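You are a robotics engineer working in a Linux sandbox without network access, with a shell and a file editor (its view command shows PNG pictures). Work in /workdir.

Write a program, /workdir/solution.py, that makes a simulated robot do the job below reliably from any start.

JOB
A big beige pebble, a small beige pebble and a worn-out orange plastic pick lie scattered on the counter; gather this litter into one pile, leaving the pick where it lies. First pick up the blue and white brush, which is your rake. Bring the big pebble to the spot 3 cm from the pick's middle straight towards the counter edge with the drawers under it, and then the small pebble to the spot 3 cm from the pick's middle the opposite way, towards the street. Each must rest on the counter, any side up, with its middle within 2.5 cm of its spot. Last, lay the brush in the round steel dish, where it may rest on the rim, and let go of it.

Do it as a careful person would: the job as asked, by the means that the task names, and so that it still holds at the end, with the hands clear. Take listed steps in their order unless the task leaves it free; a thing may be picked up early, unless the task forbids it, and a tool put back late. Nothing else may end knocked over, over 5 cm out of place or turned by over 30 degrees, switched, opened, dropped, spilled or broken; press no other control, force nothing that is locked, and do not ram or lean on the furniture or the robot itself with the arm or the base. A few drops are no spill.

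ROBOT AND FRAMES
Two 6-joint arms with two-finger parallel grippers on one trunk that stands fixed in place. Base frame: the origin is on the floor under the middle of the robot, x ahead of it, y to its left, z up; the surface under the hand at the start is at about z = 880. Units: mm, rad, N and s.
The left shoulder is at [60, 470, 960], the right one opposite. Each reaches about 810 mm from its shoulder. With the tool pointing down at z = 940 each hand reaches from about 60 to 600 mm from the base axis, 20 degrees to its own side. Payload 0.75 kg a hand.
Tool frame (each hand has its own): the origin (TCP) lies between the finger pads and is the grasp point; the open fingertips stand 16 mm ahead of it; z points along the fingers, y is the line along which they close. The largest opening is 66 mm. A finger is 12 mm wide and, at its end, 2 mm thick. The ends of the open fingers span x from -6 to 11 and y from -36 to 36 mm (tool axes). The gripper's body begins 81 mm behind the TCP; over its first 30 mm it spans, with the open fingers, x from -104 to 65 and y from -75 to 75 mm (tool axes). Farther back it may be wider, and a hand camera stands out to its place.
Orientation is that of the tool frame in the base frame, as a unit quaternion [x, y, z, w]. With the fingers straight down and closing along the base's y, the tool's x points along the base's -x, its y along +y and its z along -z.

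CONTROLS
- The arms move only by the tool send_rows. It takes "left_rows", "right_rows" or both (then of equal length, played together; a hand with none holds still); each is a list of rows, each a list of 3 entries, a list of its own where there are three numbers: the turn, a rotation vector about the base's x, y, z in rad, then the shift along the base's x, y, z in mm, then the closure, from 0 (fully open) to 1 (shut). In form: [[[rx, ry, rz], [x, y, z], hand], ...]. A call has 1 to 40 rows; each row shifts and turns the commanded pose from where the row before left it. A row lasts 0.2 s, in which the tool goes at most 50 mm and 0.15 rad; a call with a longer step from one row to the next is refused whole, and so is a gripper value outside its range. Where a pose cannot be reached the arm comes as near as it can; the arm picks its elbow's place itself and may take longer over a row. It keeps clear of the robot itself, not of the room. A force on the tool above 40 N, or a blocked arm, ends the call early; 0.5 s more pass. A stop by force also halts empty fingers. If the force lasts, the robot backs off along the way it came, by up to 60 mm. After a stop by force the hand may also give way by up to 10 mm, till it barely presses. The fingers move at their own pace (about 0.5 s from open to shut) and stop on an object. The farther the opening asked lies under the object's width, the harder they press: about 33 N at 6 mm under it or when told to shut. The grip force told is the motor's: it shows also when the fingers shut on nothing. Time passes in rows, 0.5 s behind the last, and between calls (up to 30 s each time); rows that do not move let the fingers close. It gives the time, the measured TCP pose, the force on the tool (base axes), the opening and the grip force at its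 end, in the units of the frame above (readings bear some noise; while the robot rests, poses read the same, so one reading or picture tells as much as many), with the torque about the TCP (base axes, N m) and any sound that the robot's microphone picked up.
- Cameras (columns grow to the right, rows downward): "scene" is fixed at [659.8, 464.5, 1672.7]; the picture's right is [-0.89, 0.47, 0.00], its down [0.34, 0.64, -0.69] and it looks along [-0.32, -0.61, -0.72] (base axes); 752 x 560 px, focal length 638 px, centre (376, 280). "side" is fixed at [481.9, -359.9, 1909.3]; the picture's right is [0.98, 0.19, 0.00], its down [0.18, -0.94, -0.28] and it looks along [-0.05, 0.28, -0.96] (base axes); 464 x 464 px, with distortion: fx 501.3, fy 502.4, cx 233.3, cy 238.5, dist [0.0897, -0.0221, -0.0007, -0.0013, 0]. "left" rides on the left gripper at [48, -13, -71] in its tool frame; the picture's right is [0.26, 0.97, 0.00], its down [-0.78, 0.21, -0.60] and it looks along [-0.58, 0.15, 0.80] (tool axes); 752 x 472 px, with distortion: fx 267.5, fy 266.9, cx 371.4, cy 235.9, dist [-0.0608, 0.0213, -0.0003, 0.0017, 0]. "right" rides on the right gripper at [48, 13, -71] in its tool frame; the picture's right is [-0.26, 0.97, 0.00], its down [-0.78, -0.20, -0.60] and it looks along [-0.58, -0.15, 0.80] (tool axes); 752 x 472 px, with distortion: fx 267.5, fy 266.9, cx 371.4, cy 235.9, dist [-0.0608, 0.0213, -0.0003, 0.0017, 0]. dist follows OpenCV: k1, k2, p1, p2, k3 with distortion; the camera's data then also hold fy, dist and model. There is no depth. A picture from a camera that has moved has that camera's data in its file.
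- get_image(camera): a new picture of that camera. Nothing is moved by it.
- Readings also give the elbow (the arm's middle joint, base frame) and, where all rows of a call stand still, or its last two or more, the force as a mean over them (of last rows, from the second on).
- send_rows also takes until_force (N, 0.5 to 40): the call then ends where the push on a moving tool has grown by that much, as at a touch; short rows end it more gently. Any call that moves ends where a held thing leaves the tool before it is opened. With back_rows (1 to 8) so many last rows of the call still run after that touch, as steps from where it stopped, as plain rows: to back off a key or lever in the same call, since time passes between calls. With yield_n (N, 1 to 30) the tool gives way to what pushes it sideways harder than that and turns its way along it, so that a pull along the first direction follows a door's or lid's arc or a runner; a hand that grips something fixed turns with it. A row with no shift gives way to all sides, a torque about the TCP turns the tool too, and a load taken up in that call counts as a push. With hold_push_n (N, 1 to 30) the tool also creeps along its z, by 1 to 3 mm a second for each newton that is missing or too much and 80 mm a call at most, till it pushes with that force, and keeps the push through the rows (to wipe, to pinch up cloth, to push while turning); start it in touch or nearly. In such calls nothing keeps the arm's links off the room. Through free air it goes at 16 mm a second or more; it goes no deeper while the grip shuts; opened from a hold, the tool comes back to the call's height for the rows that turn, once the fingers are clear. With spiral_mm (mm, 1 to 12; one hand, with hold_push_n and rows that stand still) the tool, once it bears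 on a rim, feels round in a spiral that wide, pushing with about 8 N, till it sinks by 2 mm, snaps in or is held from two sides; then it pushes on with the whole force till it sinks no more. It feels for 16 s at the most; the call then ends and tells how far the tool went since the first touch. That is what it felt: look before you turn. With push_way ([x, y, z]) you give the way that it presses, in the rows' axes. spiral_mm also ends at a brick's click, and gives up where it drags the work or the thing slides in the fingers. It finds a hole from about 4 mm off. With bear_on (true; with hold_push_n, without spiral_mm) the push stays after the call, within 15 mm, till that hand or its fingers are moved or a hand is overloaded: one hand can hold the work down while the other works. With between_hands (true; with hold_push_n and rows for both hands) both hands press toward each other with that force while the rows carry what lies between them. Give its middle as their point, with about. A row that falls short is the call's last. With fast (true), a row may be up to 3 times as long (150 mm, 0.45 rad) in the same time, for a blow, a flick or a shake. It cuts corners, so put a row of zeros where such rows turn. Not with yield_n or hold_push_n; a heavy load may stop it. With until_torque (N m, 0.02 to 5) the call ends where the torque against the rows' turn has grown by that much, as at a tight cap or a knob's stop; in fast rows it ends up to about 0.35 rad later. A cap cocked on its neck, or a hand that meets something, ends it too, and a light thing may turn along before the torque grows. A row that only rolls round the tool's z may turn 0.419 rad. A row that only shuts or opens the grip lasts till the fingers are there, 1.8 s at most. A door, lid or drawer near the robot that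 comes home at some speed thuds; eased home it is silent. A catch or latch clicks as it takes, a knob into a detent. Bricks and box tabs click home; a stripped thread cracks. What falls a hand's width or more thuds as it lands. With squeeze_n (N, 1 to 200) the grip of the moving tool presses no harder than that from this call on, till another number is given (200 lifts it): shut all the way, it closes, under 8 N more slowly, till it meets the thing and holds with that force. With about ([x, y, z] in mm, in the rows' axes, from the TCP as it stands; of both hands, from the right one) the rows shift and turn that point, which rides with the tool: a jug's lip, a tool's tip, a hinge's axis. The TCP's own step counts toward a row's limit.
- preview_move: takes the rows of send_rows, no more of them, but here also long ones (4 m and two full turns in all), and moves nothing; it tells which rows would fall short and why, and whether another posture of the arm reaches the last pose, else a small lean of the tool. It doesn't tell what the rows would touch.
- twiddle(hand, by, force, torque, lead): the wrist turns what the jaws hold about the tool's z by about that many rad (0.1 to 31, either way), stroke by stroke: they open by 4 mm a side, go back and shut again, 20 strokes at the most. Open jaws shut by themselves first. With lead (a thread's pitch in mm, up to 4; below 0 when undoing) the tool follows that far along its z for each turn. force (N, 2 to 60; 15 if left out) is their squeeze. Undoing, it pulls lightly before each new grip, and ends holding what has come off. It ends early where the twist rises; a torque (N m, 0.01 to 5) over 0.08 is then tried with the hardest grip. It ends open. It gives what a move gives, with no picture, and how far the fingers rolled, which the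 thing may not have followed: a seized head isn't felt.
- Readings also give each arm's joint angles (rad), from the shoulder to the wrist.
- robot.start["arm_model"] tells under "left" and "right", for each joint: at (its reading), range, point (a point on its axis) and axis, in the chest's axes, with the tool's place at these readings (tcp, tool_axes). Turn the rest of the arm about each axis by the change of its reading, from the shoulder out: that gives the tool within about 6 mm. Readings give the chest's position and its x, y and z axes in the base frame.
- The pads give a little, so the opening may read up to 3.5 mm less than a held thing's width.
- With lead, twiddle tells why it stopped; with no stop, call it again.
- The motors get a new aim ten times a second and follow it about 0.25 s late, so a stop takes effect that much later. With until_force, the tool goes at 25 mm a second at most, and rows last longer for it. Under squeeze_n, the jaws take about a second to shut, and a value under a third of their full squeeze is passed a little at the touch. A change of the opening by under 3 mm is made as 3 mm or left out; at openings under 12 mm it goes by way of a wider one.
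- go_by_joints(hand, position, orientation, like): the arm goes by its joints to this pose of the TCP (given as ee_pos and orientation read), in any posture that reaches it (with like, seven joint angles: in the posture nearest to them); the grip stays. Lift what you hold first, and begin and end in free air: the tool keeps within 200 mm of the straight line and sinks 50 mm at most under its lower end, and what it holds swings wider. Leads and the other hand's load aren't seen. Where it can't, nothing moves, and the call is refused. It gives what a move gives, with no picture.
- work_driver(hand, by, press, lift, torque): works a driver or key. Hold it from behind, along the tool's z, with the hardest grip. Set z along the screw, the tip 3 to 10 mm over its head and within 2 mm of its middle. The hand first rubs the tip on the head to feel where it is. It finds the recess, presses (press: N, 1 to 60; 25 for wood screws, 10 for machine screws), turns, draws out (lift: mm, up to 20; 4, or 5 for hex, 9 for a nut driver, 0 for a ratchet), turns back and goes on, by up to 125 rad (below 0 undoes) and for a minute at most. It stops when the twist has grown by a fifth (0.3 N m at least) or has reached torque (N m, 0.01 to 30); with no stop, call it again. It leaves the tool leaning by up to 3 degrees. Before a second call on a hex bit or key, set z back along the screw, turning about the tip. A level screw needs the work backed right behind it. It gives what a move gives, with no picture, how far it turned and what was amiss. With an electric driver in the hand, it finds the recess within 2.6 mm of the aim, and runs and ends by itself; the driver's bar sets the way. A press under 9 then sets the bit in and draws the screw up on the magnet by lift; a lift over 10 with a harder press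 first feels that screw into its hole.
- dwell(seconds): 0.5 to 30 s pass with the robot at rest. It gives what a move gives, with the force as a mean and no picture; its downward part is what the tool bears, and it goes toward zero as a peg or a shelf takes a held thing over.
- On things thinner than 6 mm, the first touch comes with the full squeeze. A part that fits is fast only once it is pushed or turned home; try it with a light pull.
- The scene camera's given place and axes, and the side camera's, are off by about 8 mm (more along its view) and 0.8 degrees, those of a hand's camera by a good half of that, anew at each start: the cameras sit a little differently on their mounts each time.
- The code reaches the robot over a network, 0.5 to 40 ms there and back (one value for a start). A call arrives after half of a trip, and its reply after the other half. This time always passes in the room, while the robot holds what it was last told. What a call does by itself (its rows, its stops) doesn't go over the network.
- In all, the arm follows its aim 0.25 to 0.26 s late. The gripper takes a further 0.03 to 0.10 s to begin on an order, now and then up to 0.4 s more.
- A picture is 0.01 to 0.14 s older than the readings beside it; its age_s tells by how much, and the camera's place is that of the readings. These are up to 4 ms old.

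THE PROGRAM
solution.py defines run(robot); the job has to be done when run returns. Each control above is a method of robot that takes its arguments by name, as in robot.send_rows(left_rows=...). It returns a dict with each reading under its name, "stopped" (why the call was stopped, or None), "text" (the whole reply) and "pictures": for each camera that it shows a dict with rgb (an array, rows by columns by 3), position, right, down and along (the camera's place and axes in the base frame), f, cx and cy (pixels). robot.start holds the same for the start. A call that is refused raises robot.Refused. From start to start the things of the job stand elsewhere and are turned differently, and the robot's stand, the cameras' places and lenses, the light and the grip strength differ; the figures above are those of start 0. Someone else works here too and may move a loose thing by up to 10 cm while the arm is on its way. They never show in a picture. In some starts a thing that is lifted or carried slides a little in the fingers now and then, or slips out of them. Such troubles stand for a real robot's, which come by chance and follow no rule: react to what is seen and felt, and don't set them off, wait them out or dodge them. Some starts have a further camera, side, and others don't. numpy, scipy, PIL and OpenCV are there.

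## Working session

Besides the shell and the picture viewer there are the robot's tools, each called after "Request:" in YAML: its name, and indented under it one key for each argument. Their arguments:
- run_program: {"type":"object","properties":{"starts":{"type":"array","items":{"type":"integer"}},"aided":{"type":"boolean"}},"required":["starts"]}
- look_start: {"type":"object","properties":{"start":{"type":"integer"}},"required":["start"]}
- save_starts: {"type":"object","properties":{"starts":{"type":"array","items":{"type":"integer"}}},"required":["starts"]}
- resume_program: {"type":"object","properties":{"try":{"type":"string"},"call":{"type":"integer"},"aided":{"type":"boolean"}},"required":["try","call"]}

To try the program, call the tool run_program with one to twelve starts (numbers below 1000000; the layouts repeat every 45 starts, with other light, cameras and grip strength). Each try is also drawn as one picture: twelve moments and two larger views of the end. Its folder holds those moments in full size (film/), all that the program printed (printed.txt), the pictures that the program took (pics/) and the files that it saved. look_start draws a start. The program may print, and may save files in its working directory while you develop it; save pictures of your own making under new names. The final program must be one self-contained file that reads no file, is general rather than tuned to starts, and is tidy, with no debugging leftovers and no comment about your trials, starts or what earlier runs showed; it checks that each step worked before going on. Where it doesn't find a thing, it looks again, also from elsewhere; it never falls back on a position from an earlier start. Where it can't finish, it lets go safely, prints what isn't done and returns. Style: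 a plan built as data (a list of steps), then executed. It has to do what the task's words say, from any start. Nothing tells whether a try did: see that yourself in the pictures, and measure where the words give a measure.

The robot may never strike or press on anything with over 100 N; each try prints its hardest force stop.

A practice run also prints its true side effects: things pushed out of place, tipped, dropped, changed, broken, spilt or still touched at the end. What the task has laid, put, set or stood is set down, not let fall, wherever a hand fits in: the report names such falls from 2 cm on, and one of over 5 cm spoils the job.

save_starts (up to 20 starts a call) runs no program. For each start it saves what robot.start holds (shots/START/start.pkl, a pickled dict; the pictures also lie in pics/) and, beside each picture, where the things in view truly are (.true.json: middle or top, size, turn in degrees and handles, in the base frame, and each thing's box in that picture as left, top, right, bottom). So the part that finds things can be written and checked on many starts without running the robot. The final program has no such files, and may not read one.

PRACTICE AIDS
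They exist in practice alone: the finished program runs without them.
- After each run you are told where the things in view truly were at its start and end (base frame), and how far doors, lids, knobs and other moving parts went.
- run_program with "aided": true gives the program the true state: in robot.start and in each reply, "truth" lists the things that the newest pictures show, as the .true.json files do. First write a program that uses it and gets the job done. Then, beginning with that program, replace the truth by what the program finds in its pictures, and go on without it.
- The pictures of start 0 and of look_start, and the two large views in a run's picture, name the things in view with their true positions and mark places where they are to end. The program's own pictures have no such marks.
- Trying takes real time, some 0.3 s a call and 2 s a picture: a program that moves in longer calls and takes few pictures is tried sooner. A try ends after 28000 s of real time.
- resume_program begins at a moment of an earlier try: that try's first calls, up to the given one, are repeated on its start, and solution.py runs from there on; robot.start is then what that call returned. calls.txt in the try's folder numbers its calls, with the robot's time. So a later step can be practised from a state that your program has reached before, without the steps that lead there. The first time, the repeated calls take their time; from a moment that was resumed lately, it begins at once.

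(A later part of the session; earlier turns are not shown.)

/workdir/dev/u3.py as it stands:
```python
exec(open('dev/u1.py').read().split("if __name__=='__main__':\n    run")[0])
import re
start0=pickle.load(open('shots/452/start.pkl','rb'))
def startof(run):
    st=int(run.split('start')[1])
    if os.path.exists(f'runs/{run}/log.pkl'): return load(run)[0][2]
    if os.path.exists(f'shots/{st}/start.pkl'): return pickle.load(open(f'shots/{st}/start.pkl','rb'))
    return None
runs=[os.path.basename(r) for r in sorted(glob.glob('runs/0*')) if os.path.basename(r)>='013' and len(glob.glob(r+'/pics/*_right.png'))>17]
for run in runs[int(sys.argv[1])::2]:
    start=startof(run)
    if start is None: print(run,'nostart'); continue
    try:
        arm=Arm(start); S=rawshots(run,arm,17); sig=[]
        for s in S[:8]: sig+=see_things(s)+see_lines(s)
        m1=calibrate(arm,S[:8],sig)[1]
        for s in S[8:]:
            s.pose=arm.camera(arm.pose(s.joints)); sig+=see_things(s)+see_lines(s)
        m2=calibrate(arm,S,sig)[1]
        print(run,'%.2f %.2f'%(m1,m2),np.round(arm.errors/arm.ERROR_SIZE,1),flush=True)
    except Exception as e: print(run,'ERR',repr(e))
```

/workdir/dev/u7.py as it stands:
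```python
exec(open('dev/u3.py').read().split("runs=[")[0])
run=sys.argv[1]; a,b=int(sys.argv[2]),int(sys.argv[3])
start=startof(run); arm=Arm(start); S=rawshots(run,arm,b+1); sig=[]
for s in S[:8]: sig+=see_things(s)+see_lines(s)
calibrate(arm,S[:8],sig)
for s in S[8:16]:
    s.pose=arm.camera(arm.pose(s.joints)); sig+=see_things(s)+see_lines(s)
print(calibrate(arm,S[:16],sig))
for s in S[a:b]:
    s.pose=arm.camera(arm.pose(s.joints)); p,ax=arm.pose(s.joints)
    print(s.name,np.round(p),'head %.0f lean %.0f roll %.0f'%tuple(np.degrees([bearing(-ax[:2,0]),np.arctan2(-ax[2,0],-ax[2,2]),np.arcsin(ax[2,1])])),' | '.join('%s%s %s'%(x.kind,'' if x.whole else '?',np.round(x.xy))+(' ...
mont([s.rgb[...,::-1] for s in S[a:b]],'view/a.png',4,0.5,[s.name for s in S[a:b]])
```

Request:
run_program:
  starts: [462,463,464,465,466,467,468,469,470,471,472,473]

```text
start 462: the program ran to its end; ended at 224 s after 143 calls; force stops 0; side effects: none; picture: runs/027_start462/film.png
truly, at the start (base frame, mm): board brush middle [370.0, -132.0, 888.0], turned -151.0 degrees; pebble middle [258.0, 39.0, 885.0], turned -45.0 degrees; repair counter middle [636.0, 226.0, 441.0], turned -90.0 degrees; pebble middle [452.0, 166.0, 884.0], turned 175.0 degrees; steel parts dish middle [579.0, -189.0, 901.0], turned -89.0 degrees; orange opening pick middle [419.0, 19.0, 880.0], turned -90.0 degrees; lid middle [605.0, -28.0, 1090.0], turned 180.0 degrees; yellowed printed case middle [574.0, 204.0, 885.0], turned -91.0 degrees; heater temperature dial middle [546.0, -410.0, 917.0], turned to 0.0 degrees (shut -135.0, open 135.0); cleaning alcohol bottle middle [605.0, -28.0, 986.0], turned 180.0 degrees; screen heater middle [625.0, -385.0, 926.0], turned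 -90.0 degrees; heater switch middle [550.0, -458.0, 918.0], turned to -9.0 degrees (shut -9.0, open 9.0); white usb cable middle [623.0, 100.0, 885.0]; silver foil battery middle [625.0, 299.0, 885.0], turned -109.0 degrees; lid middle [700.0, -22.0, 1070.0], turned 180.0 degrees; screen cleaner trigger middle [555.0, -539.0, 1060.0], turned to -0.0 degrees (shut 0.0, open 20.0)
truly, at the end (base frame, mm): board brush middle [546.0, -182.0, 922.0], turned -14.0 degrees; pebble middle [387.0, 14.0, 885.0], turned -123.0 degrees; repair counter middle [636.0, 226.0, 441.0], turned -90.0 degrees; pebble middle [454.0, 17.0, 884.0], turned 171.0 degrees; steel parts dish middle [579.0, -189.0, 901.0], turned -89.0 degrees; orange opening pick middle [419.0, 19.0, 880.0], turned -90.0 degrees; lid middle [605.0, -28.0, 1090.0], turned 180.0 degrees; heater temperature dial middle [546.0, -410.0, 917.0], turned to 0.0 degrees (shut -135.0, open 135.0); cleaning alcohol bottle middle [605.0, -28.0, 986.0], turned 180.0 degrees; screen heater middle [625.0, -385.0, 926.0], turned -90.0 degrees; heater switch middle [550.0, -458.0, 918.0], turned to -9.0 degrees (shut -9.0, open 9.0); lid middle [700.0, -22.0, 1070.0], turned 180.0 degrees; screen cleaner trigger middle [555.0, -539.0, 1060.0], turned to -0.0 degrees (shut 0.0, open 20.0); contact cleaner can middle [700.0, -22.0, 977.0], turned 180.0 degrees; hutch socket switch middle [760.0, -207.0, 985.0], turned to -8.0 degrees (shut -8.0, open 8.0); screen cleaner middle [555.0, -570.0, 992.0], turned -90.0 degrees
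truly, parts that move: heater temperature dial turns from -135 (shut) to 135 (open) degrees: 0 at the start, 0 to 0 on the way, 0 at the end; heater switch turns from -9 (shut) to 9 (open) degrees: -9 at the start, -9 to -9 on the way, -9 at the end; screen cleaner trigger turns from 0 (shut) to 20 (open) degrees: -0 at the start, -0 to -0 on the way, -0 at the end; hutch socket switch turns from -8 (shut) to 8 (open) degrees: -8 at the start, -8 to -8 on the way, -8 at the end; tool drawer slides from 0 (shut) to 340 (open) mm: 0 at the start, 0 to 0 on the way, 0 at the end; ticket drawer slides from 0 (shut) to 340 (open) mm: 0 at the start, 0 to 0 on the way, 0 at the end; battery drawer slides from 0 (shut) to 340 (open) mm: 0 at the start, 0 to 0 on the way, 0 at the end
Both pebbles lie by the pick and the brush lies in the dish.

start 463: the program ran to its end; ended at 302 s after 182 calls; force stops 0; side effects: none; picture: runs/027_start463/film.png
truly, at the start (base frame, mm): board brush middle [384.0, -231.0, 888.0], turned -44.0 degrees; pebble middle [340.0, 8.0, 885.0], turned 179.0 degrees; repair counter middle [686.0, 126.0, 441.0], turned -90.0 degrees; pebble middle [354.0, 58.0, 884.0], turned 174.0 degrees; steel parts dish middle [640.0, -245.0, 901.0], turned -90.0 degrees; orange opening pick middle [537.0, -102.0, 880.0], turned -90.0 degrees; lid middle [655.0, -128.0, 1090.0], turned 180.0 degrees; cleaning alcohol bottle middle [655.0, -128.0, 986.0], turned -180.0 degrees; tool drawer middle [467.0, -63.0, 761.0], slid to 0.0 (shut 0.0, open 340.0); yellowed printed case middle [624.0, 104.0, 885.0], turned -91.0 degrees; heater temperature dial middle [596.0, -510.0, 917.0], turned to 0.0 degrees (shut -135.0, open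 135.0); lid middle [750.0, -122.0, 1070.0], turned 180.0 degrees; contact cleaner can middle [750.0, -122.0, 977.0], turned 180.0 degrees; white usb cable middle [673.0, 0.0, 885.0]; screen heater middle [675.0, -485.0, 926.0], turned -90.0 degrees; ticket drawer middle [466.0, -515.0, 752.0], slid to 0.0 (shut 0.0, open 340.0)
truly, at the end (base frame, mm): board brush middle [609.0, -252.0, 922.0], turned 4.0 degrees; pebble middle [506.0, -104.0, 885.0], turned 152.0 degrees; repair counter middle [686.0, 126.0, 441.0], turned -90.0 degrees; pebble middle [570.0, -97.0, 884.0], turned -116.0 degrees; steel parts dish middle [640.0, -245.0, 901.0], turned -90.0 degrees; orange opening pick middle [537.0, -102.0, 880.0], turned -90.0 degrees; lid middle [655.0, -128.0, 1090.0], turned 180.0 degrees; cleaning alcohol bottle middle [655.0, -128.0, 986.0], turned -180.0 degrees; tool drawer middle [467.0, -63.0, 761.0], slid to 0.0 (shut 0.0, open 340.0); heater temperature dial middle [596.0, -510.0, 917.0], turned to 0.0 degrees (shut -135.0, open 135.0); lid middle [750.0, -122.0, 1070.0], turned 180.0 degrees; contact cleaner can middle [750.0, -122.0, 977.0], turned 180.0 degrees; white usb cable middle [673.0, 0.0, 885.0]; ticket drawer middle [466.0, -515.0, 752.0], slid to 0.0 (shut 0.0, open 340.0); screen heater middle [675.0, -485.0, 926.0], turned -90.0 degrees; heater switch middle [600.0, -558.0, 918.0], turned to -9.0 degrees (shut -9.0, open 9.0)
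truly, parts that move: tool drawer slides from 0 (shut) to 340 (open) mm: 0 at the start, 0 to 0 on the way, 0 at the end; heater temperature dial turns from -135 (shut) to 135 (open) degrees: 0 at the start, 0 to 0 on the way, 0 at the end; ticket drawer slides from 0 (shut) to 340 (open) mm: 0 at the start, 0 to 0 on the way, 0 at the end; heater switch turns from -9 (shut) to 9 (open) degrees: -9 at the start, -9 to -9 on the way, -9 at the end; screen cleaner trigger turns from 0 (shut) to 20 (open) degrees: -0 at the start, -0 to -0 on the way, -0 at the end; hutch socket switch turns from -8 (shut) to 8 (open) degrees: -8 at the start, -8 to -8 on the way, -8 at the end; battery drawer slides from 0 (shut) to 340 (open) mm: 0 at the start, 0 to 0 on the way, 0 at the end
Both pebbles lie by the pick and the brush lies in the dish.

start 464: the program ran to its end; ended at 226 s after 137 calls; force stops 0; side effects: none; picture: runs/027_start464/film.png
truly, at the start (base frame, mm): board brush middle [337.0, -334.0, 888.0], turned 27.0 degrees; pebble middle [327.0, 24.0, 885.0], turned 69.0 degrees; repair counter middle [636.0, 226.0, 441.0], turned -90.0 degrees; pebble middle [324.0, 153.0, 884.0], turned -15.0 degrees; steel parts dish middle [523.0, -154.0, 901.0], turned -178.0 degrees; orange opening pick middle [463.0, -6.0, 880.0], turned -90.0 degrees; lid middle [605.0, -28.0, 1090.0], turned 180.0 degrees; cleaning alcohol bottle middle [605.0, -28.0, 986.0], turned 180.0 degrees; heater temperature dial middle [546.0, -410.0, 917.0], turned to 0.0 degrees (shut -135.0, open 135.0); tool drawer middle [417.0, 37.0, 761.0], slid to 0.0 (shut 0.0, open 340.0); yellowed printed case middle [574.0, 204.0, 885.0], turned -91.0 degrees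; heater switch middle [550.0, -458.0, 918.0], turned to -9.0 degrees (shut -9.0, open 9.0); screen heater middle [625.0, -385.0, 926.0], turned -90.0 degrees; ticket drawer middle [415.0, -415.0, 752.0], slid to 0.0 (shut 0.0, open 340.0); white usb cable middle [623.0, 100.0, 885.0]; lid middle [700.0, -22.0, 1070.0], turned 180.0 degrees
truly, at the end (base frame, mm): board brush middle [495.0, -143.0, 922.0], turned -20.0 degrees; pebble middle [430.0, -8.0, 885.0], turned 57.0 degrees; repair counter middle [636.0, 226.0, 441.0], turned -90.0 degrees; pebble middle [506.0, -9.0, 884.0], turned 1.0 degrees; steel parts dish middle [523.0, -154.0, 901.0], turned -178.0 degrees; orange opening pick middle [463.0, -6.0, 880.0], turned -90.0 degrees; lid middle [605.0, -28.0, 1090.0], turned 180.0 degrees; cleaning alcohol bottle middle [605.0, -28.0, 986.0], turned 180.0 degrees; heater temperature dial middle [546.0, -410.0, 917.0], turned to 0.0 degrees (shut -135.0, open 135.0); tool drawer middle [417.0, 37.0, 761.0], slid to 0.0 (shut 0.0, open 340.0); heater switch middle [550.0, -458.0, 918.0], turned to -9.0 degrees (shut -9.0, open 9.0); screen heater middle [625.0, -385.0, 926.0], turned -90.0 degrees; ticket drawer middle [415.0, -415.0, 752.0], slid to 0.0 (shut 0.0, open 340.0); lid middle [700.0, -22.0, 1070.0], turned 180.0 degrees; contact cleaner can middle [700.0, -22.0, 977.0], turned 180.0 degrees; white usb cable middle [623.0, 100.0, 885.0]
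truly, parts that move: heater temperature dial turns from -135 (shut) to 135 (open) degrees: 0 at the start, 0 to 0 on the way, 0 at the end; tool drawer slides from 0 (shut) to 340 (open) mm: 0 at the start, 0 to 0 on the way, 0 at the end; heater switch turns from -9 (shut) to 9 (open) degrees: -9 at the start, -9 to -9 on the way, -9 at the end; ticket drawer slides from 0 (shut) to 340 (open) mm: 0 at the start, 0 to 0 on the way, 0 at the end; hutch socket switch turns from -8 (shut) to 8 (open) degrees: -8 at the start, -8 to -8 on the way, -8 at the end; screen cleaner trigger turns from 0 (shut) to 20 (open) degrees: -0 at the start, -0 to -0 on the way, -0 at the end; battery drawer slides from 0 (shut) to 340 (open) mm: 0 at the start, 0 to 0 on the way, 0 at the end
Both pebbles lie by the pick and the brush lies in the dish.

start 465: the program ran to its end; ended at 316 s after 176 calls; force stops 0; side effects: none; picture: runs/027_start465/film.png
truly, at the start (base frame, mm): board brush middle [310.0, -161.0, 888.0], turned 87.0 degrees; pebble middle [458.0, 17.0, 885.0], turned 155.0 degrees; repair counter middle [686.0, 226.0, 441.0], turned -90.0 degrees; pebble middle [372.0, 100.0, 884.0], turned -96.0 degrees; steel parts dish middle [640.0, -145.0, 901.0], turned -90.0 degrees; orange opening pick middle [378.0, -95.0, 880.0], turned -90.0 degrees; tool drawer middle [467.0, 37.0, 761.0], slid to 0.0 (shut 0.0, open 340.0); heater temperature dial middle [596.0, -410.0, 917.0], turned to 0.0 degrees (shut -135.0, open 135.0); lid middle [655.0, -28.0, 1090.0], turned 180.0 degrees; cleaning alcohol bottle middle [655.0, -28.0, 986.0], turned -180.0 degrees; heater switch middle [600.0, -458.0, 918.0], turned to -9.0 degrees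 (shut -9.0, open 9.0); yellowed printed case middle [624.0, 204.0, 885.0], turned -91.0 degrees; screen cleaner trigger middle [605.0, -539.0, 1060.0], turned to -0.0 degrees (shut 0.0, open 20.0); screen heater middle [675.0, -385.0, 926.0], turned -90.0 degrees; ticket drawer middle [466.0, -415.0, 752.0], slid to 0.0 (shut 0.0, open 340.0); white usb cable middle [673.0, 100.0, 885.0]
truly, at the end (base frame, mm): board brush middle [606.0, -154.0, 922.0], turned 13.0 degrees; pebble middle [346.0, -98.0, 885.0], turned 116.0 degrees; repair counter middle [686.0, 226.0, 441.0], turned -90.0 degrees; pebble middle [415.0, -96.0, 884.0], turned 170.0 degrees; steel parts dish middle [640.0, -145.0, 901.0], turned -90.0 degrees; orange opening pick middle [378.0, -95.0, 880.0], turned -90.0 degrees; heater temperature dial middle [596.0, -410.0, 917.0], turned to 0.0 degrees (shut -135.0, open 135.0); lid middle [655.0, -28.0, 1090.0], turned 180.0 degrees; heater switch middle [600.0, -458.0, 918.0], turned to -9.0 degrees (shut -9.0, open 9.0); screen cleaner trigger middle [605.0, -539.0, 1060.0], turned to -0.0 degrees (shut 0.0, open 20.0); screen heater middle [675.0, -385.0, 926.0], turned -90.0 degrees; cleaning alcohol bottle middle [655.0, -28.0, 986.0], turned -180.0 degrees; ticket drawer middle [466.0, -415.0, 752.0], slid to 0.0 (shut 0.0, open 340.0)
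truly, parts that move: tool drawer slides from 0 (shut) to 340 (open) mm: 0 at the start, 0 to 0 on the way, 0 at the end; heater temperature dial turns from -135 (shut) to 135 (open) degrees: 0 at the start, 0 to 0 on the way, 0 at the end; heater switch turns from -9 (shut) to 9 (open) degrees: -9 at the start, -9 to -9 on the way, -9 at the end; screen cleaner trigger turns from 0 (shut) to 20 (open) degrees: -0 at the start, -0 to -0 on the way, -0 at the end; ticket drawer slides from 0 (shut) to 340 (open) mm: 0 at the start, 0 to 0 on the way, 0 at the end; battery drawer slides from 0 (shut) to 340 (open) mm: 0 at the start, 0 to 0 on the way, 0 at the end; hutch socket switch turns from -8 (shut) to 8 (open) degrees: -8 at the start, -8 to -8 on the way, -8 at the end
Both pebbles lie by the pick and the brush lies in the dish.

start 466: the program ran to its end; ended at 256 s after 151 calls; force stops 0; side effects: none; picture: runs/027_start466/film.png
truly, at the start (base frame, mm): board brush middle [332.0, -265.0, 888.0], turned -116.0 degrees; pebble middle [401.0, 91.0, 885.0], turned -48.0 degrees; repair counter middle [686.0, 226.0, 441.0], turned -90.0 degrees; pebble middle [491.0, 102.0, 884.0], turned -10.0 degrees; steel parts dish middle [688.0, -173.0, 901.0], turned -176.0 degrees; orange opening pick middle [448.0, -70.0, 880.0], turned -90.0 degrees; heater temperature dial middle [596.0, -410.0, 917.0], turned to 0.0 degrees (shut -135.0, open 135.0); yellowed printed case middle [624.0, 204.0, 885.0], turned -91.0 degrees; lid middle [655.0, -28.0, 1090.0], turned 180.0 degrees; cleaning alcohol bottle middle [655.0, -28.0, 986.0], turned -180.0 degrees; heater switch middle [600.0, -458.0, 918.0], turned to -9.0 degrees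 (shut -9.0, open 9.0); ticket drawer middle [466.0, -415.0, 752.0], slid to 0.0 (shut 0.0, open 340.0); white usb cable middle [673.0, 100.0, 885.0]; screen heater middle [675.0, -385.0, 926.0], turned -90.0 degrees; screen cleaner trigger middle [605.0, -539.0, 1060.0], turned to -0.0 degrees (shut 0.0, open 20.0); silver foil battery middle [675.0, 299.0, 885.0], turned -109.0 degrees
truly, at the end (base frame, mm): board brush middle [652.0, -173.0, 922.0], turned -4.0 degrees; pebble middle [414.0, -73.0, 885.0], turned -13.0 degrees; repair counter middle [686.0, 226.0, 441.0], turned -90.0 degrees; pebble middle [486.0, -65.0, 884.0], turned -20.0 degrees; steel parts dish middle [688.0, -173.0, 901.0], turned -176.0 degrees; orange opening pick middle [448.0, -70.0, 880.0], turned -90.0 degrees; heater temperature dial middle [596.0, -410.0, 917.0], turned to 0.0 degrees (shut -135.0, open 135.0); lid middle [655.0, -28.0, 1090.0], turned 180.0 degrees; cleaning alcohol bottle middle [655.0, -28.0, 986.0], turned -180.0 degrees; heater switch middle [600.0, -458.0, 918.0], turned to -9.0 degrees (shut -9.0, open 9.0); ticket drawer middle [466.0, -415.0, 752.0], slid to 0.0 (shut 0.0, open 340.0); screen heater middle [675.0, -385.0, 926.0], turned -90.0 degrees; screen cleaner trigger middle [605.0, -539.0, 1060.0], turned to -0.0 degrees (shut 0.0, open 20.0); lid middle [750.0, -22.0, 1070.0], turned 180.0 degrees; contact cleaner can middle [750.0, -22.0, 977.0], turned 180.0 degrees; screen cleaner middle [605.0, -570.0, 992.0], turned -90.0 degrees
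truly, parts that move: heater temperature dial turns from -135 (shut) to 135 (open) degrees: 0 at the start, 0 to 0 on the way, 0 at the end; heater switch turns from -9 (shut) to 9 (open) degrees: -9 at the start, -9 to -9 on the way, -9 at the end; ticket drawer slides from 0 (shut) to 340 (open) mm: 0 at the start, 0 to 0 on the way, 0 at the end; screen cleaner trigger turns from 0 (shut) to 20 (open) degrees: -0 at the start, -0 to -0 on the way, -0 at the end; tool drawer slides from 0 (shut) to 340 (open) mm: 0 at the start, 0 to 0 on the way, 0 at the end; battery drawer slides from 0 (shut) to 340 (open) mm: 0 at the start, 0 to 0 on the way, 0 at the end; hutch socket switch turns from -8 (shut) to 8 (open) degrees: -8 at the start, -8 to -8 on the way, -8 at the end
Both pebbles lie by the pick and the brush lies in the dish.

start 467: the program ran to its end; ended at 263 s after 158 calls; force stops 0; side effects: none; picture: runs/027_start467/film.png
truly, at the start (base frame, mm): board brush middle [433.0, -168.0, 888.0], turned 103.0 degrees; pebble middle [374.0, 106.0, 885.0], turned 89.0 degrees; repair counter middle [636.0, 176.0, 441.0], turned -90.0 degrees; pebble middle [474.0, 39.0, 884.0], turned 93.0 degrees; steel parts dish middle [566.0, -239.0, 901.0], turned 1.0 degrees; orange opening pick middle [391.0, -17.0, 880.0], turned -90.0 degrees; lid middle [605.0, -78.0, 1090.0], turned 180.0 degrees; cleaning alcohol bottle middle [605.0, -78.0, 986.0], turned -180.0 degrees; heater temperature dial middle [546.0, -460.0, 917.0], turned to 0.0 degrees (shut -135.0, open 135.0); lid middle [700.0, -72.0, 1070.0], turned 180.0 degrees; screen heater middle [625.0, -435.0, 926.0], turned -90.0 degrees; yellowed printed case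 middle [574.0, 154.0, 885.0], turned -91.0 degrees; contact cleaner can middle [700.0, -72.0, 977.0], turned 180.0 degrees; heater switch middle [550.0, -508.0, 918.0], turned to -9.0 degrees (shut -9.0, open 9.0); ticket drawer middle [416.0, -465.0, 752.0], slid to 0.0 (shut 0.0, open 340.0); white usb cable middle [623.0, 50.0, 885.0]
truly, at the end (base frame, mm): board brush middle [544.0, -221.0, 922.0], turned -36.0 degrees; pebble middle [361.0, -18.0, 885.0], turned 95.0 degrees; repair counter middle [636.0, 176.0, 441.0], turned -90.0 degrees; pebble middle [428.0, -21.0, 884.0], turned 65.0 degrees; steel parts dish middle [567.0, -240.0, 901.0], turned 1.0 degrees; orange opening pick middle [391.0, -17.0, 880.0], turned -90.0 degrees; lid middle [605.0, -78.0, 1090.0], turned 180.0 degrees; cleaning alcohol bottle middle [605.0, -78.0, 986.0], turned -180.0 degrees; heater temperature dial middle [546.0, -460.0, 917.0], turned to 0.0 degrees (shut -135.0, open 135.0); lid middle [700.0, -72.0, 1070.0], turned 180.0 degrees; screen heater middle [625.0, -435.0, 926.0], turned -90.0 degrees; contact cleaner can middle [700.0, -72.0, 977.0], turned 180.0 degrees; heater switch middle [550.0, -508.0, 918.0], turned to -9.0 degrees (shut -9.0, open 9.0); ticket drawer middle [416.0, -465.0, 752.0], slid to 0.0 (shut 0.0, open 340.0); white usb cable middle [623.0, 50.0, 885.0]; hutch socket switch middle [760.0, -257.0, 985.0], turned to -8.0 degrees (shut -8.0, open 8.0)
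truly, parts that move: heater temperature dial turns from -135 (shut) to 135 (open) degrees: 0 at the start, 0 to 0 on the way, 0 at the end; heater switch turns from -9 (shut) to 9 (open) degrees: -9 at the start, -9 to -9 on the way, -9 at the end; ticket drawer slides from 0 (shut) to 340 (open) mm: 0 at the start, 0 to 0 on the way, 0 at the end; hutch socket switch turns from -8 (shut) to 8 (open) degrees: -8 at the start, -8 to -8 on the way, -8 at the end; screen cleaner trigger turns from 0 (shut) to 20 (open) degrees: -0 at the start, -0 to -0 on the way, -0 at the end; tool drawer slides from 0 (shut) to 340 (open) mm: 0 at the start, 0 to 0 on the way, 0 at the end; battery drawer slides from 0 (shut) to 340 (open) mm: 0 at the start, 0 to 0 on the way, 0 at the end
Both pebbles lie by the pick and the brush lies in the dish.

start 468: the program ran to its end; ended at 291 s after 158 calls; force stops 0; side effects: none; picture: runs/027_start468/film.png
truly, at the start (base frame, mm): board brush middle [287.0, -453.0, 888.0], turned 140.0 degrees; pebble middle [368.0, 110.0, 885.0], turned -130.0 degrees; repair counter middle [636.0, 126.0, 441.0], turned -90.0 degrees; pebble middle [280.0, 46.0, 884.0], turned -79.0 degrees; steel parts dish middle [648.0, -265.0, 901.0], turned -95.0 degrees; orange opening pick middle [402.0, -67.0, 880.0], turned -90.0 degrees; lid middle [605.0, -128.0, 1090.0], turned 180.0 degrees; cleaning alcohol bottle middle [605.0, -128.0, 986.0], turned -180.0 degrees; yellowed printed case middle [574.0, 104.0, 885.0], turned -91.0 degrees; tool drawer middle [417.0, -63.0, 761.0], slid to 0.0 (shut 0.0, open 340.0); heater temperature dial middle [546.0, -510.0, 917.0], turned to 0.0 degrees (shut -135.0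, open 135.0); lid middle [700.0, -122.0, 1070.0], turned 180.0 degrees; white usb cable middle [623.0, 0.0, 885.0]; contact cleaner can middle [700.0, -122.0, 977.0], turned 180.0 degrees; screen heater middle [625.0, -485.0, 926.0], turned -90.0 degrees; heater switch middle [550.0, -558.0, 918.0], turned to -9.0 degrees (shut -9.0, open 9.0)
truly, at the end (base frame, mm): board brush middle [613.0, -267.0, 922.0], turned 0.0 degrees; pebble middle [368.0, -64.0, 885.0], turned -121.0 degrees; repair counter middle [636.0, 126.0, 441.0], turned -90.0 degrees; pebble middle [442.0, -71.0, 884.0], turned -20.0 degrees; steel parts dish middle [648.0, -265.0, 901.0], turned -95.0 degrees; orange opening pick middle [402.0, -67.0, 880.0], turned -90.0 degrees; lid middle [605.0, -128.0, 1090.0], turned 180.0 degrees; cleaning alcohol bottle middle [605.0, -128.0, 986.0], turned -180.0 degrees; tool drawer middle [417.0, -63.0, 761.0], slid to 0.0 (shut 0.0, open 340.0); heater temperature dial middle [546.0, -510.0, 917.0], turned to 0.0 degrees (shut -135.0, open 135.0); lid middle [700.0, -122.0, 1070.0], turned 180.0 degrees; contact cleaner can middle [700.0, -122.0, 977.0], turned 180.0 degrees; screen heater middle [625.0, -485.0, 926.0], turned -90.0 degrees; heater switch middle [550.0, -558.0, 918.0], turned to -9.0 degrees (shut -9.0, open 9.0); white usb cable middle [623.0, 0.0, 885.0]; hutch socket switch middle [760.0, -307.0, 985.0], turned to -8.0 degrees (shut -8.0, open 8.0)
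truly, parts that move: tool drawer slides from 0 (shut) to 340 (open) mm: 0 at the start, 0 to 0 on the way, 0 at the end; heater temperature dial turns from -135 (shut) to 135 (open) degrees: 0 at the start, 0 to 0 on the way, 0 at the end; heater switch turns from -9 (shut) to 9 (open) degrees: -9 at the start, -9 to -9 on the way, -9 at the end; hutch socket switch turns from -8 (shut) to 8 (open) degrees: -8 at the start, -8 to -8 on the way, -8 at the end; screen cleaner trigger turns from 0 (shut) to 20 (open) degrees: -0 at the start, -0 to -0 on the way, -0 at the end; ticket drawer slides from 0 (shut) to 340 (open) mm: 0 at the start, 0 to 0 on the way, 0 at the end; battery drawer slides from 0 (shut) to 340 (open) mm: 0 at the start, 0 to 0 on the way, 0 at the end
Both pebbles lie by the pick and the brush lies in the dish.

start 469: the program ran to its end; ended at 241 s after 139 calls; force stops 0; side effects: none; picture: runs/027_start469/film.png
truly, at the start (base frame, mm): board brush middle [317.0, -284.0, 888.0], turned -78.0 degrees; pebble middle [282.0, 29.0, 885.0], turned 114.0 degrees; repair counter middle [636.0, 226.0, 441.0], turned -90.0 degrees; pebble middle [511.0, 13.0, 884.0], turned -94.0 degrees; steel parts dish middle [661.0, -169.0, 901.0], turned -180.0 degrees; orange opening pick middle [328.0, -42.0, 880.0], turned -90.0 degrees; tool drawer middle [417.0, 37.0, 761.0], slid to 0.0 (shut 0.0, open 340.0); lid middle [605.0, -28.0, 1090.0], turned 180.0 degrees; cleaning alcohol bottle middle [605.0, -28.0, 986.0], turned -180.0 degrees; yellowed printed case middle [574.0, 204.0, 885.0], turned -91.0 degrees; white usb cable middle [623.0, 100.0, 885.0]; heater temperature dial middle [546.0, -410.0, 917.0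], turned to 0.0 degrees (shut -135.0, open 135.0); heater switch middle [550.0, -458.0, 918.0], turned to -9.0 degrees (shut -9.0, open 9.0); screen heater middle [625.0, -385.0, 926.0], turned -90.0 degrees; lid middle [700.0, -22.0, 1070.0], turned 180.0 degrees; screen cleaner trigger middle [555.0, -539.0, 1060.0], turned to -0.0 degrees (shut 0.0, open 20.0)
truly, at the end (base frame, mm): board brush middle [628.0, -168.0, 922.0], turned 0.0 degrees; pebble middle [296.0, -45.0, 885.0], turned 113.0 degrees; repair counter middle [636.0, 226.0, 441.0], turned -90.0 degrees; pebble middle [366.0, -47.0, 884.0], turned -65.0 degrees; steel parts dish middle [661.0, -169.0, 901.0], turned -180.0 degrees; orange opening pick middle [328.0, -42.0, 880.0], turned -90.0 degrees; lid middle [605.0, -28.0, 1090.0], turned 180.0 degrees; cleaning alcohol bottle middle [605.0, -28.0, 986.0], turned -180.0 degrees; heater temperature dial middle [546.0, -410.0, 917.0], turned to 0.0 degrees (shut -135.0, open 135.0); heater switch middle [550.0, -458.0, 918.0], turned to -9.0 degrees (shut -9.0, open 9.0); screen heater middle [625.0, -385.0, 926.0], turned -90.0 degrees; screen cleaner trigger middle [555.0, -539.0, 1060.0], turned to -0.0 degrees (shut 0.0, open 20.0); lid middle [700.0, -22.0, 1070.0], turned 180.0 degrees; tool drawer middle [417.0, 37.0, 761.0], slid to 0.0 (shut 0.0, open 340.0); ticket drawer middle [416.0, -415.0, 752.0], slid to 0.0 (shut 0.0, open 340.0)
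truly, parts that move: tool drawer slides from 0 (shut) to 340 (open) mm: 0 at the start, 0 to 0 on the way, 0 at the end; heater temperature dial turns from -135 (shut) to 135 (open) degrees: 0 at the start, 0 to 0 on the way, 0 at the end; heater switch turns from -9 (shut) to 9 (open) degrees: -9 at the start, -9 to -9 on the way, -9 at the end; screen cleaner trigger turns from 0 (shut) to 20 (open) degrees: -0 at the start, -0 to -0 on the way, -0 at the end; ticket drawer slides from 0 (shut) to 340 (open) mm: 0 at the start, 0 to 0 on the way, 0 at the end; hutch socket switch turns from -8 (shut) to 8 (open) degrees: -8 at the start, -8 to -8 on the way, -8 at the end; battery drawer slides from 0 (shut) to 340 (open) mm: 0 at the start, 0 to 0 on the way, 0 at the end
Both pebbles lie by the pick and the brush lies in the dish.

start 470: the program ran to its end; ended at 269 s after 162 calls; force stops 0; side effects: none; picture: runs/027_start470/film.png
truly, at the start (base frame, mm): board brush middle [359.0, -191.0, 888.0], turned -160.0 degrees; pebble middle [347.0, -85.0, 885.0], turned 121.0 degrees; repair counter middle [636.0, 176.0, 441.0], turned -90.0 degrees; pebble middle [387.0, -62.0, 884.0], turned 14.0 degrees; steel parts dish middle [583.0, -228.0, 901.0], turned -11.0 degrees; orange opening pick middle [281.0, -85.0, 880.0], turned -90.0 degrees; tool drawer middle [417.0, -13.0, 761.0], slid to 0.0 (shut 0.0, open 340.0); lid middle [605.0, -78.0, 1090.0], turned 180.0 degrees; cleaning alcohol bottle middle [605.0, -78.0, 986.0], turned -180.0 degrees; yellowed printed case middle [574.0, 154.0, 885.0], turned -91.0 degrees; white usb cable middle [623.0, 50.0, 885.0]; heater temperature dial middle [546.0, -460.0,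 917.0], turned to 0.0 degrees (shut -135.0, open 135.0); heater switch middle [550.0, -508.0, 918.0], turned to -9.0 degrees (shut -9.0, open 9.0); screen heater middle [625.0, -435.0, 926.0], turned -90.0 degrees; lid middle [700.0, -72.0, 1070.0], turned 180.0 degrees; usb cable plug middle [681.0, 64.0, 884.0], turned -128.0 degrees
truly, at the end (base frame, mm): board brush middle [548.0, -205.0, 923.0], turned -36.0 degrees; pebble middle [259.0, -83.0, 885.0], turned 96.0 degrees; repair counter middle [636.0, 176.0, 441.0], turned -90.0 degrees; pebble middle [318.0, -82.0, 884.0], turned 15.0 degrees; steel parts dish middle [583.0, -228.0, 901.0], turned -11.0 degrees; heater temperature dial middle [546.0, -460.0, 917.0], turned to 0.0 degrees (shut -135.0, open 135.0); orange opening pick middle [281.0, -85.0, 880.0], turned -91.0 degrees; heater switch middle [550.0, -508.0, 918.0], turned to -9.0 degrees (shut -9.0, open 9.0); lid middle [605.0, -78.0, 1090.0], turned 180.0 degrees; screen heater middle [625.0, -435.0, 926.0], turned -90.0 degrees; screen cleaner middle [555.0, -620.0, 992.0], turned -90.0 degrees; cleaning alcohol bottle middle [605.0, -78.0, 986.0], turned -180.0 degrees
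truly, parts that move: tool drawer slides from 0 (shut) to 340 (open) mm: 0 at the start, 0 to 0 on the way, 0 at the end; heater temperature dial turns from -135 (shut) to 135 (open) degrees: 0 at the start, 0 to 0 on the way, 0 at the end; heater switch turns from -9 (shut) to 9 (open) degrees: -9 at the start, -9 to -9 on the way, -9 at the end; ticket drawer slides from 0 (shut) to 340 (open) mm: 0 at the start, 0 to 0 on the way, 0 at the end; hutch socket switch turns from -8 (shut) to 8 (open) degrees: -8 at the start, -8 to -8 on the way, -8 at the end; screen cleaner trigger turns from 0 (shut) to 20 (open) degrees: -0 at the start, -0 to -0 on the way, -0 at the end; battery drawer slides from 0 (shut) to 340 (open) mm: 0 at the start, 0 to 0 on the way, 0 at the end
Both pebbles lie by the pick and the brush lies in the dish.

start 471: the program ran to its end; ended at 301 s after 171 calls; force stops 0; side effects: none; picture: runs/027_start471/film.png
truly, at the start (base frame, mm): board brush middle [362.0, -310.0, 888.0], turned -151.0 degrees; pebble middle [308.0, 91.0, 885.0], turned -139.0 degrees; repair counter middle [636.0, 126.0, 441.0], turned -90.0 degrees; pebble middle [495.0, -31.0, 884.0], turned -12.0 degrees; steel parts dish middle [648.0, -277.0, 901.0], turned 96.0 degrees; orange opening pick middle [324.0, -131.0, 880.0], turned -90.0 degrees; lid middle [605.0, -128.0, 1090.0], turned 180.0 degrees; cleaning alcohol bottle middle [605.0, -128.0, 986.0], turned 180.0 degrees; heater temperature dial middle [546.0, -510.0, 917.0], turned to 0.0 degrees (shut -135.0, open 135.0); tool drawer middle [417.0, -63.0, 761.0], slid to 0.0 (shut 0.0, open 340.0); screen heater middle [625.0, -485.0, 926.0], turned -90.0 degrees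; heater switch middle [550.0, -558.0, 918.0], turned to -9.0 degrees (shut -9.0, open 9.0); yellowed printed case middle [574.0, 104.0, 885.0], turned -91.0 degrees; lid middle [700.0, -122.0, 1070.0], turned 180.0 degrees; screen cleaner trigger middle [555.0, -639.0, 1060.0], turned to -0.0 degrees (shut 0.0, open 20.0); white usb cable middle [623.0, 0.0, 885.0]
truly, at the end (base frame, mm): board brush middle [612.0, -277.0, 923.0], turned -1.0 degrees; pebble middle [297.0, -130.0, 885.0], turned -119.0 degrees; repair counter middle [636.0, 126.0, 441.0], turned -90.0 degrees; pebble middle [361.0, -129.0, 884.0], turned 6.0 degrees; steel parts dish middle [648.0, -277.0, 901.0], turned 96.0 degrees; lid middle [605.0, -128.0, 1090.0], turned 180.0 degrees; orange opening pick middle [324.0, -131.0, 880.0], turned -90.0 degrees; cleaning alcohol bottle middle [605.0, -128.0, 986.0], turned 180.0 degrees; heater temperature dial middle [546.0, -510.0, 917.0], turned to 0.0 degrees (shut -135.0, open 135.0); screen heater middle [625.0, -485.0, 926.0], turned -90.0 degrees; heater switch middle [550.0, -558.0, 918.0], turned to -9.0 degrees (shut -9.0, open 9.0); lid middle [700.0, -122.0, 1070.0], turned 180.0 degrees; screen cleaner trigger middle [555.0, -639.0, 1060.0], turned to -0.0 degrees (shut 0.0, open 20.0); contact cleaner can middle [700.0, -122.0, 977.0], turned 180.0 degrees; hutch socket switch middle [760.0, -307.0, 985.0], turned to -8.0 degrees (shut -8.0, open 8.0); tool drawer middle [417.0, -63.0, 761.0], slid to 0.0 (shut 0.0, open 340.0)
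truly, parts that move: heater temperature dial turns from -135 (shut) to 135 (open) degrees: 0 at the start, 0 to 0 on the way, 0 at the end; tool drawer slides from 0 (shut) to 340 (open) mm: 0 at the start, 0 to 0 on the way, 0 at the end; heater switch turns from -9 (shut) to 9 (open) degrees: -9 at the start, -9 to -9 on the way, -9 at the end; screen cleaner trigger turns from 0 (shut) to 20 (open) degrees: -0 at the start, -0 to -0 on the way, -0 at the end; hutch socket switch turns from -8 (shut) to 8 (open) degrees: -8 at the start, -8 to -8 on the way, -8 at the end; battery drawer slides from 0 (shut) to 340 (open) mm: 0 at the start, 0 to 0 on the way, 0 at the end
Both pebbles lie by the pick and the brush lies in the dish.

start 472: the program ran to its end; ended at 378 s after 232 calls; force stops 0; side effects: none; picture: runs/027_start472/film.png
truly, at the start (base frame, mm): board brush middle [303.0, -296.0, 888.0], turned -146.0 degrees; pebble middle [281.0, 102.0, 885.0], turned -140.0 degrees; repair counter middle [636.0, 126.0, 441.0], turned -90.0 degrees; pebble middle [430.0, 103.0, 884.0], turned 82.0 degrees; steel parts dish middle [632.0, -254.0, 901.0], turned 89.0 degrees; orange opening pick middle [354.0, -87.0, 880.0], turned -90.0 degrees; lid middle [605.0, -128.0, 1090.0], turned 180.0 degrees; cleaning alcohol bottle middle [605.0, -128.0, 986.0], turned -180.0 degrees; tool drawer middle [417.0, -63.0, 761.0], slid to 0.0 (shut 0.0, open 340.0); yellowed printed case middle [574.0, 104.0, 885.0], turned -91.0 degrees; lid middle [700.0, -122.0, 1070.0], turned 180.0 degrees; contact cleaner can middle [700.0, -122.0, 977.0], turned 180.0 degrees; heater temperature dial middle [546.0, -510.0, 917.0], turned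 to 0.0 degrees (shut -135.0, open 135.0); white usb cable middle [623.0, 0.0, 885.0]; screen heater middle [625.0, -485.0, 926.0], turned -90.0 degrees; silver foil battery middle [625.0, 199.0, 885.0], turned -109.0 degrees
truly, at the end (base frame, mm): board brush middle [596.0, -254.0, 923.0], turned -4.0 degrees; pebble middle [327.0, -86.0, 885.0], turned -137.0 degrees; repair counter middle [636.0, 126.0, 441.0], turned -90.0 degrees; pebble middle [392.0, -90.0, 884.0], turned -163.0 degrees; steel parts dish middle [632.0, -254.0, 901.0], turned 89.0 degrees; orange opening pick middle [354.0, -87.0, 880.0], turned -90.0 degrees; lid middle [605.0, -128.0, 1090.0], turned 180.0 degrees; cleaning alcohol bottle middle [605.0, -128.0, 986.0], turned -180.0 degrees; tool drawer middle [417.0, -63.0, 761.0], slid to 0.0 (shut 0.0, open 340.0); lid middle [700.0, -122.0, 1070.0], turned 180.0 degrees; contact cleaner can middle [700.0, -122.0, 977.0], turned 180.0 degrees; heater temperature dial middle [546.0, -510.0, 917.0], turned to 0.0 degrees (shut -135.0, open 135.0); white usb cable middle [623.0, 0.0, 885.0]; screen heater middle [625.0, -485.0, 926.0], turned -90.0 degrees; hutch socket switch middle [760.0, -307.0, 985.0], turned to -8.0 degrees (shut -8.0, open 8.0); yellowed printed case middle [574.0, 104.0, 885.0], turned -91.0 degrees
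truly, parts that move: tool drawer slides from 0 (shut) to 340 (open) mm: 0 at the start, 0 to 0 on the way, 0 at the end; heater temperature dial turns from -135 (shut) to 135 (open) degrees: 0 at the start, 0 to 0 on the way, 0 at the end; hutch socket switch turns from -8 (shut) to 8 (open) degrees: -8 at the start, -8 to -8 on the way, -8 at the end; screen cleaner trigger turns from 0 (shut) to 20 (open) degrees: -0 at the start, -0 to -0 on the way, -0 at the end; heater switch turns from -9 (shut) to 9 (open) degrees: -9 at the start, -9 to -9 on the way, -9 at the end; battery drawer slides from 0 (shut) to 340 (open) mm: 0 at the start, 0 to 0 on the way, 0 at the end
Trying again: the brush has slipped out of the fingers.
Trying again: the brush has slipped out of the fingers.
Both pebbles lie by the pick and the brush lies in the dish.

start 473: the program ran to its end; ended at 457 s after 239 calls; force stops 0; side effects: board brush is still touched; picture: runs/027_start473/film.png
truly, at the start (base frame, mm): board brush middle [322.0, -310.0, 888.0], turned -148.0 degrees; pebble middle [445.0, 18.0, 885.0], turned 33.0 degrees; repair counter middle [636.0, 176.0, 441.0], turned -90.0 degrees; pebble middle [531.0, 43.0, 884.0], turned -84.0 degrees; steel parts dish middle [626.0, -216.0, 901.0], turned -176.0 degrees; orange opening pick middle [458.0, -184.0, 880.0], turned -90.0 degrees; tool drawer middle [417.0, -13.0, 761.0], slid to 0.0 (shut 0.0, open 340.0); lid middle [605.0, -78.0, 1090.0], turned 180.0 degrees; yellowed printed case middle [574.0, 154.0, 885.0], turned -91.0 degrees; cleaning alcohol bottle middle [605.0, -78.0, 986.0], turned 180.0 degrees; white usb cable middle [623.0, 50.0, 885.0]; heater temperature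 dial middle [546.0, -460.0, 917.0], turned to 0.0 degrees (shut -135.0, open 135.0); usb cable plug middle [681.0, 64.0, 884.0], turned -128.0 degrees; lid middle [700.0, -72.0, 1070.0], turned 180.0 degrees; silver foil battery middle [625.0, 249.0, 885.0], turned -109.0 degrees; contact cleaner can middle [700.0, -72.0, 977.0], turned 180.0 degrees
truly, at the end (base frame, mm): board brush middle [144.0, -202.0, 864.0], turned -19.0 degrees; pebble middle [429.0, -186.0, 885.0], turned 14.0 degrees; repair counter middle [636.0, 176.0, 441.0], turned -90.0 degrees; pebble middle [525.0, -142.0, 884.0], turned 13.0 degrees; steel parts dish middle [626.0, -216.0, 901.0], turned -176.0 degrees; screen cleaner trigger middle [555.0, -589.0, 1060.0], turned to -0.0 degrees (shut 0.0, open 20.0); heater temperature dial middle [546.0, -460.0, 917.0], turned to 0.0 degrees (shut -135.0, open 135.0); heater switch middle [550.0, -508.0, 918.0], turned to -9.0 degrees (shut -9.0, open 9.0); screen cleaner middle [555.0, -620.0, 992.0], turned -90.0 degrees; screen heater middle [625.0, -435.0, 926.0], turned -90.0 degrees; screen heater plug middle [650.0, -688.0, 1080.0], turned 180.0 degrees; orange opening pick middle [458.0, -184.0, 880.0], turned -90.0 degrees
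truly, parts that move: tool drawer slides from 0 (shut) to 340 (open) mm: 0 at the start, 0 to 0 on the way, 0 at the end; heater temperature dial turns from -135 (shut) to 135 (open) degrees: 0 at the start, 0 to 0 on the way, 0 at the end; heater switch turns from -9 (shut) to 9 (open) degrees: -9 at the start, -9 to -9 on the way, -9 at the end; screen cleaner trigger turns from 0 (shut) to 20 (open) degrees: -0 at the start, -0 to -0 on the way, -0 at the end; ticket drawer slides from 0 (shut) to 340 (open) mm: 0 at the start, 0 to 0 on the way, 0 at the end; hutch socket switch turns from -8 (shut) to 8 (open) degrees: -8 at the start, -8 to -8 on the way, -8 at the end; battery drawer slides from 0 (shut) to 340 (open) mm: 0 at the start, 0 to 0 on the way, 0 at the end
Stopped: not to be found: brush. Not done: rake the small pebble to its spot; lay the brush in the dish; see that the pile still holds; draw the hand clear.
```

View /workdir/runs/027_start473/film.png

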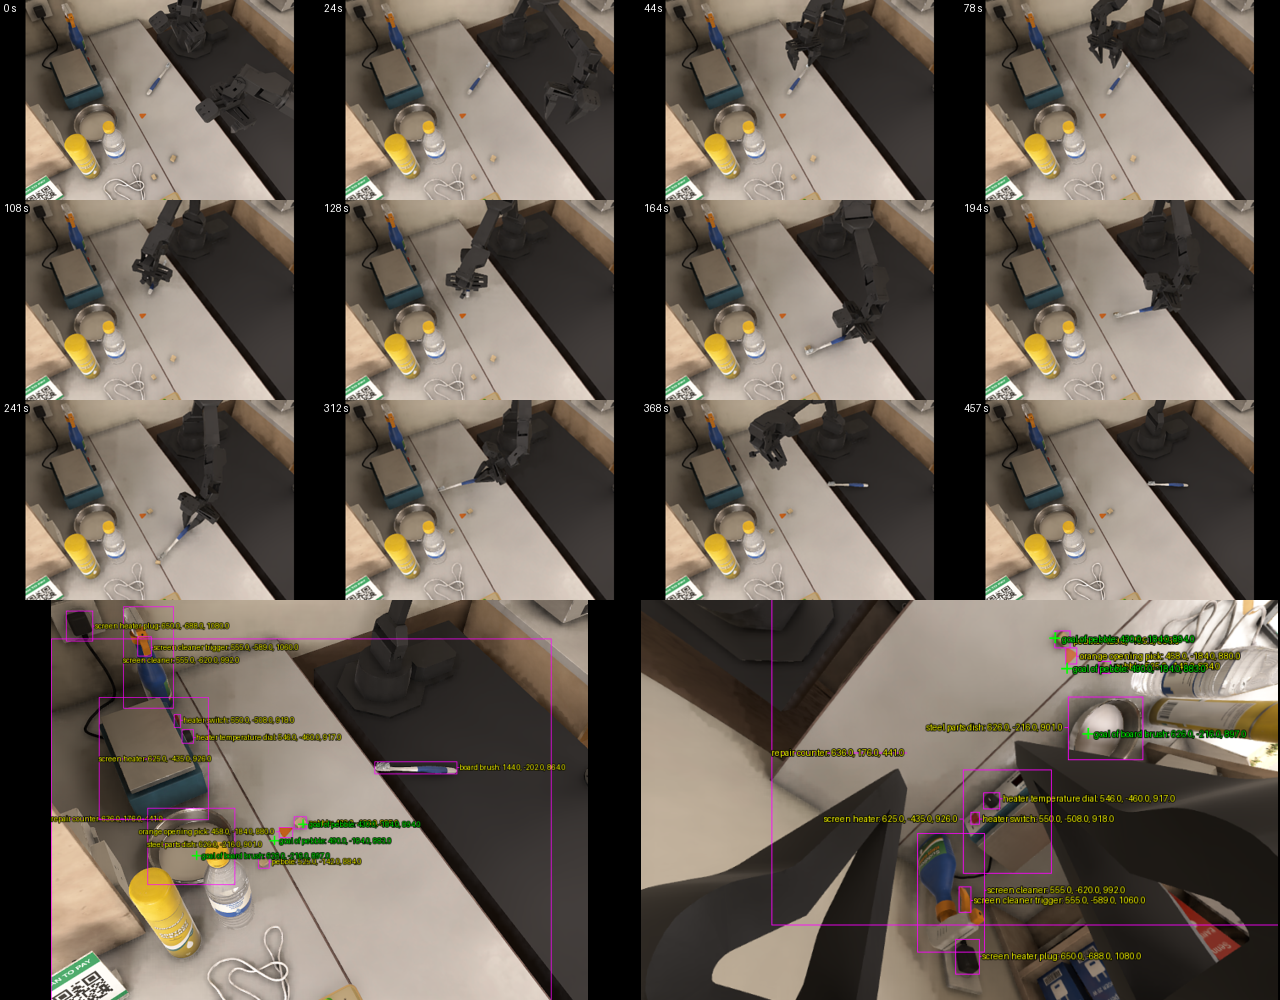

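Request:
save_starts:
  starts: [473,472]

```text
shots/473: start.pkl, pics/000_scene.true.json, pics/000_right.true.json, pics/000_left.true.json, pics/000_side.true.json
shots/472: start.pkl, pics/000_scene.true.json, pics/000_right.true.json, pics/000_left.true.json, pics/000_side.true.json
```

```bash
cd /workdir; ls runs/027_start473/pics | grep right.png | cut -c1-3 | cat -n | tail -45 | awk '{printf "%s:%s ",$1-2,$2}'; echo; awk '$2>300 && $2<372' runs/027_start473/calls.txt | paste - - - - ; n=$(ls runs/027_start473/pics | grep -c right.png); python3 dev/u7.py 027_start473 $((n-1-24-10)) $((n-1-24+6))
```

```text
30:107 31:119 32:121 33:124 34:135 35:137 36:147 37:149 38:152 39:163 40:165 41:177 42:179 43:182 44:184 45:186 46:196 47:198 48:201 49:213 50:215 51:224 52:226 53:228 54:231 55:233 56:235 57:239 58:241 59:243 60:245 61:247 62:249 63:251 64:254 65:256 66:258 67:260 68:263 69:266 70:268 71:270 72:273 73:275 74:277 
174 301.3 s send_rows	175 302.8 s send_rows	176 304.5 s send_rows	177 305.7 s send_rows
178 307.0 s send_rows	179 311.6 s send_rows	180 311.6 s get_image	181 314.4 s send_rows
182 314.4 s get_image	183 322.4 s send_rows	184 323.5 s send_rows	185 324.8 s send_rows
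186 326.1 s send_rows	187 328.1 s send_rows	188 329.4 s send_rows	189 333.8 s send_rows
190 333.8 s get_image	191 338.4 s send_rows	192 338.4 s get_image	193 344.6 s send_rows
194 344.6 s get_image	195 349.0 s send_rows	196 349.0 s get_image	197 353.4 s send_rows
198 353.5 s get_image	199 356.8 s send_rows	200 356.9 s get_image	201 365.6 s send_rows
202 368.0 s send_rows	203 368.0 s get_image	204 371.7 s send_rows	205 371.8 s get_image
((np.float64(229.41523282997898), np.float64(0.003648020151885122)), np.float64(0.30604224897051324))
177 [407. -15. 962.] head 57 lean 29 roll -0 pebble [492.   3.]
179 [ 344.  -98. 1050.] head -56 lean -5 roll 15 pebble [ 423. -190.] | pebble [492.   4.] | brush? [ 576. -360.] h309
182 [ 421. -166. 1021.] head 159 lean 5 roll -15 pick? [ 454. -184.] | pebble [ 423. -187.] | pebble [492.   4.]
184 [ 442. -243.  978.] head 167 lean 17 roll 14 pick [ 456. -186.] | pebble [ 424. -187.]
186 [354.  26. 933.] head 0 lean 36 roll -0 pick? [ 455. -184.] | pebble? [ 425. -189.]
196 [437. -15. 979.] head 50 lean 28 roll 14 pebble [495. -37.] | pebble? [543. 117.] | pebble? [591. 194.] | brush? [714. -80.] h263
198 [ 415. -245.  980.] head 150 lean 29 roll 14 pick [ 456. -186.] | pebble [ 424. -186.]
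201 [350. -41. 933.] head 12 lean 42 roll -0 pick? [ 453. -184.] | pebble? [ 426. -189.]
213 [ 348. -266.  953.] head -17 lean 55 roll -0 pick? [ 457. -187.] | pebble? [ 426. -186.]
215 [ 216. -221.  915.] head -17 lean 53 roll -0 
224 [ 378. -296.  980.] head -113 lean -5 roll 15 brush? [ 659. -581.] h94
226 [ 351. -269. 1097.] head -2 lean 6 roll 14 pick [ 455. -185.] | pebble [ 424. -186.] | brush? [ 597. -342.] h347
228 [ 351. -322. 1091.] head 157 lean -6 roll -0 pick [ 456. -186.] | pebble [ 424. -187.] | pebble [ 520. -144.]
231 [ 401. -351. 1099.] head 59 lean -6 roll 14 pick [ 456. -186.] | pick [ 570. -530.] | pebble [ 424. -186.] | pebble [ 520. -144.]
233 [ 411. -206. 1096.] head -43 lean -6 roll 0 pick [ 456. -185.] | pebble [ 425. -187.] | pebble [ 521. -143.] | pebble [694. -94.]
235 [ 346. -134. 1090.] head -115 lean 6 roll 0 pick [ 457. -185.] | pebble [ 425. -187.]
```

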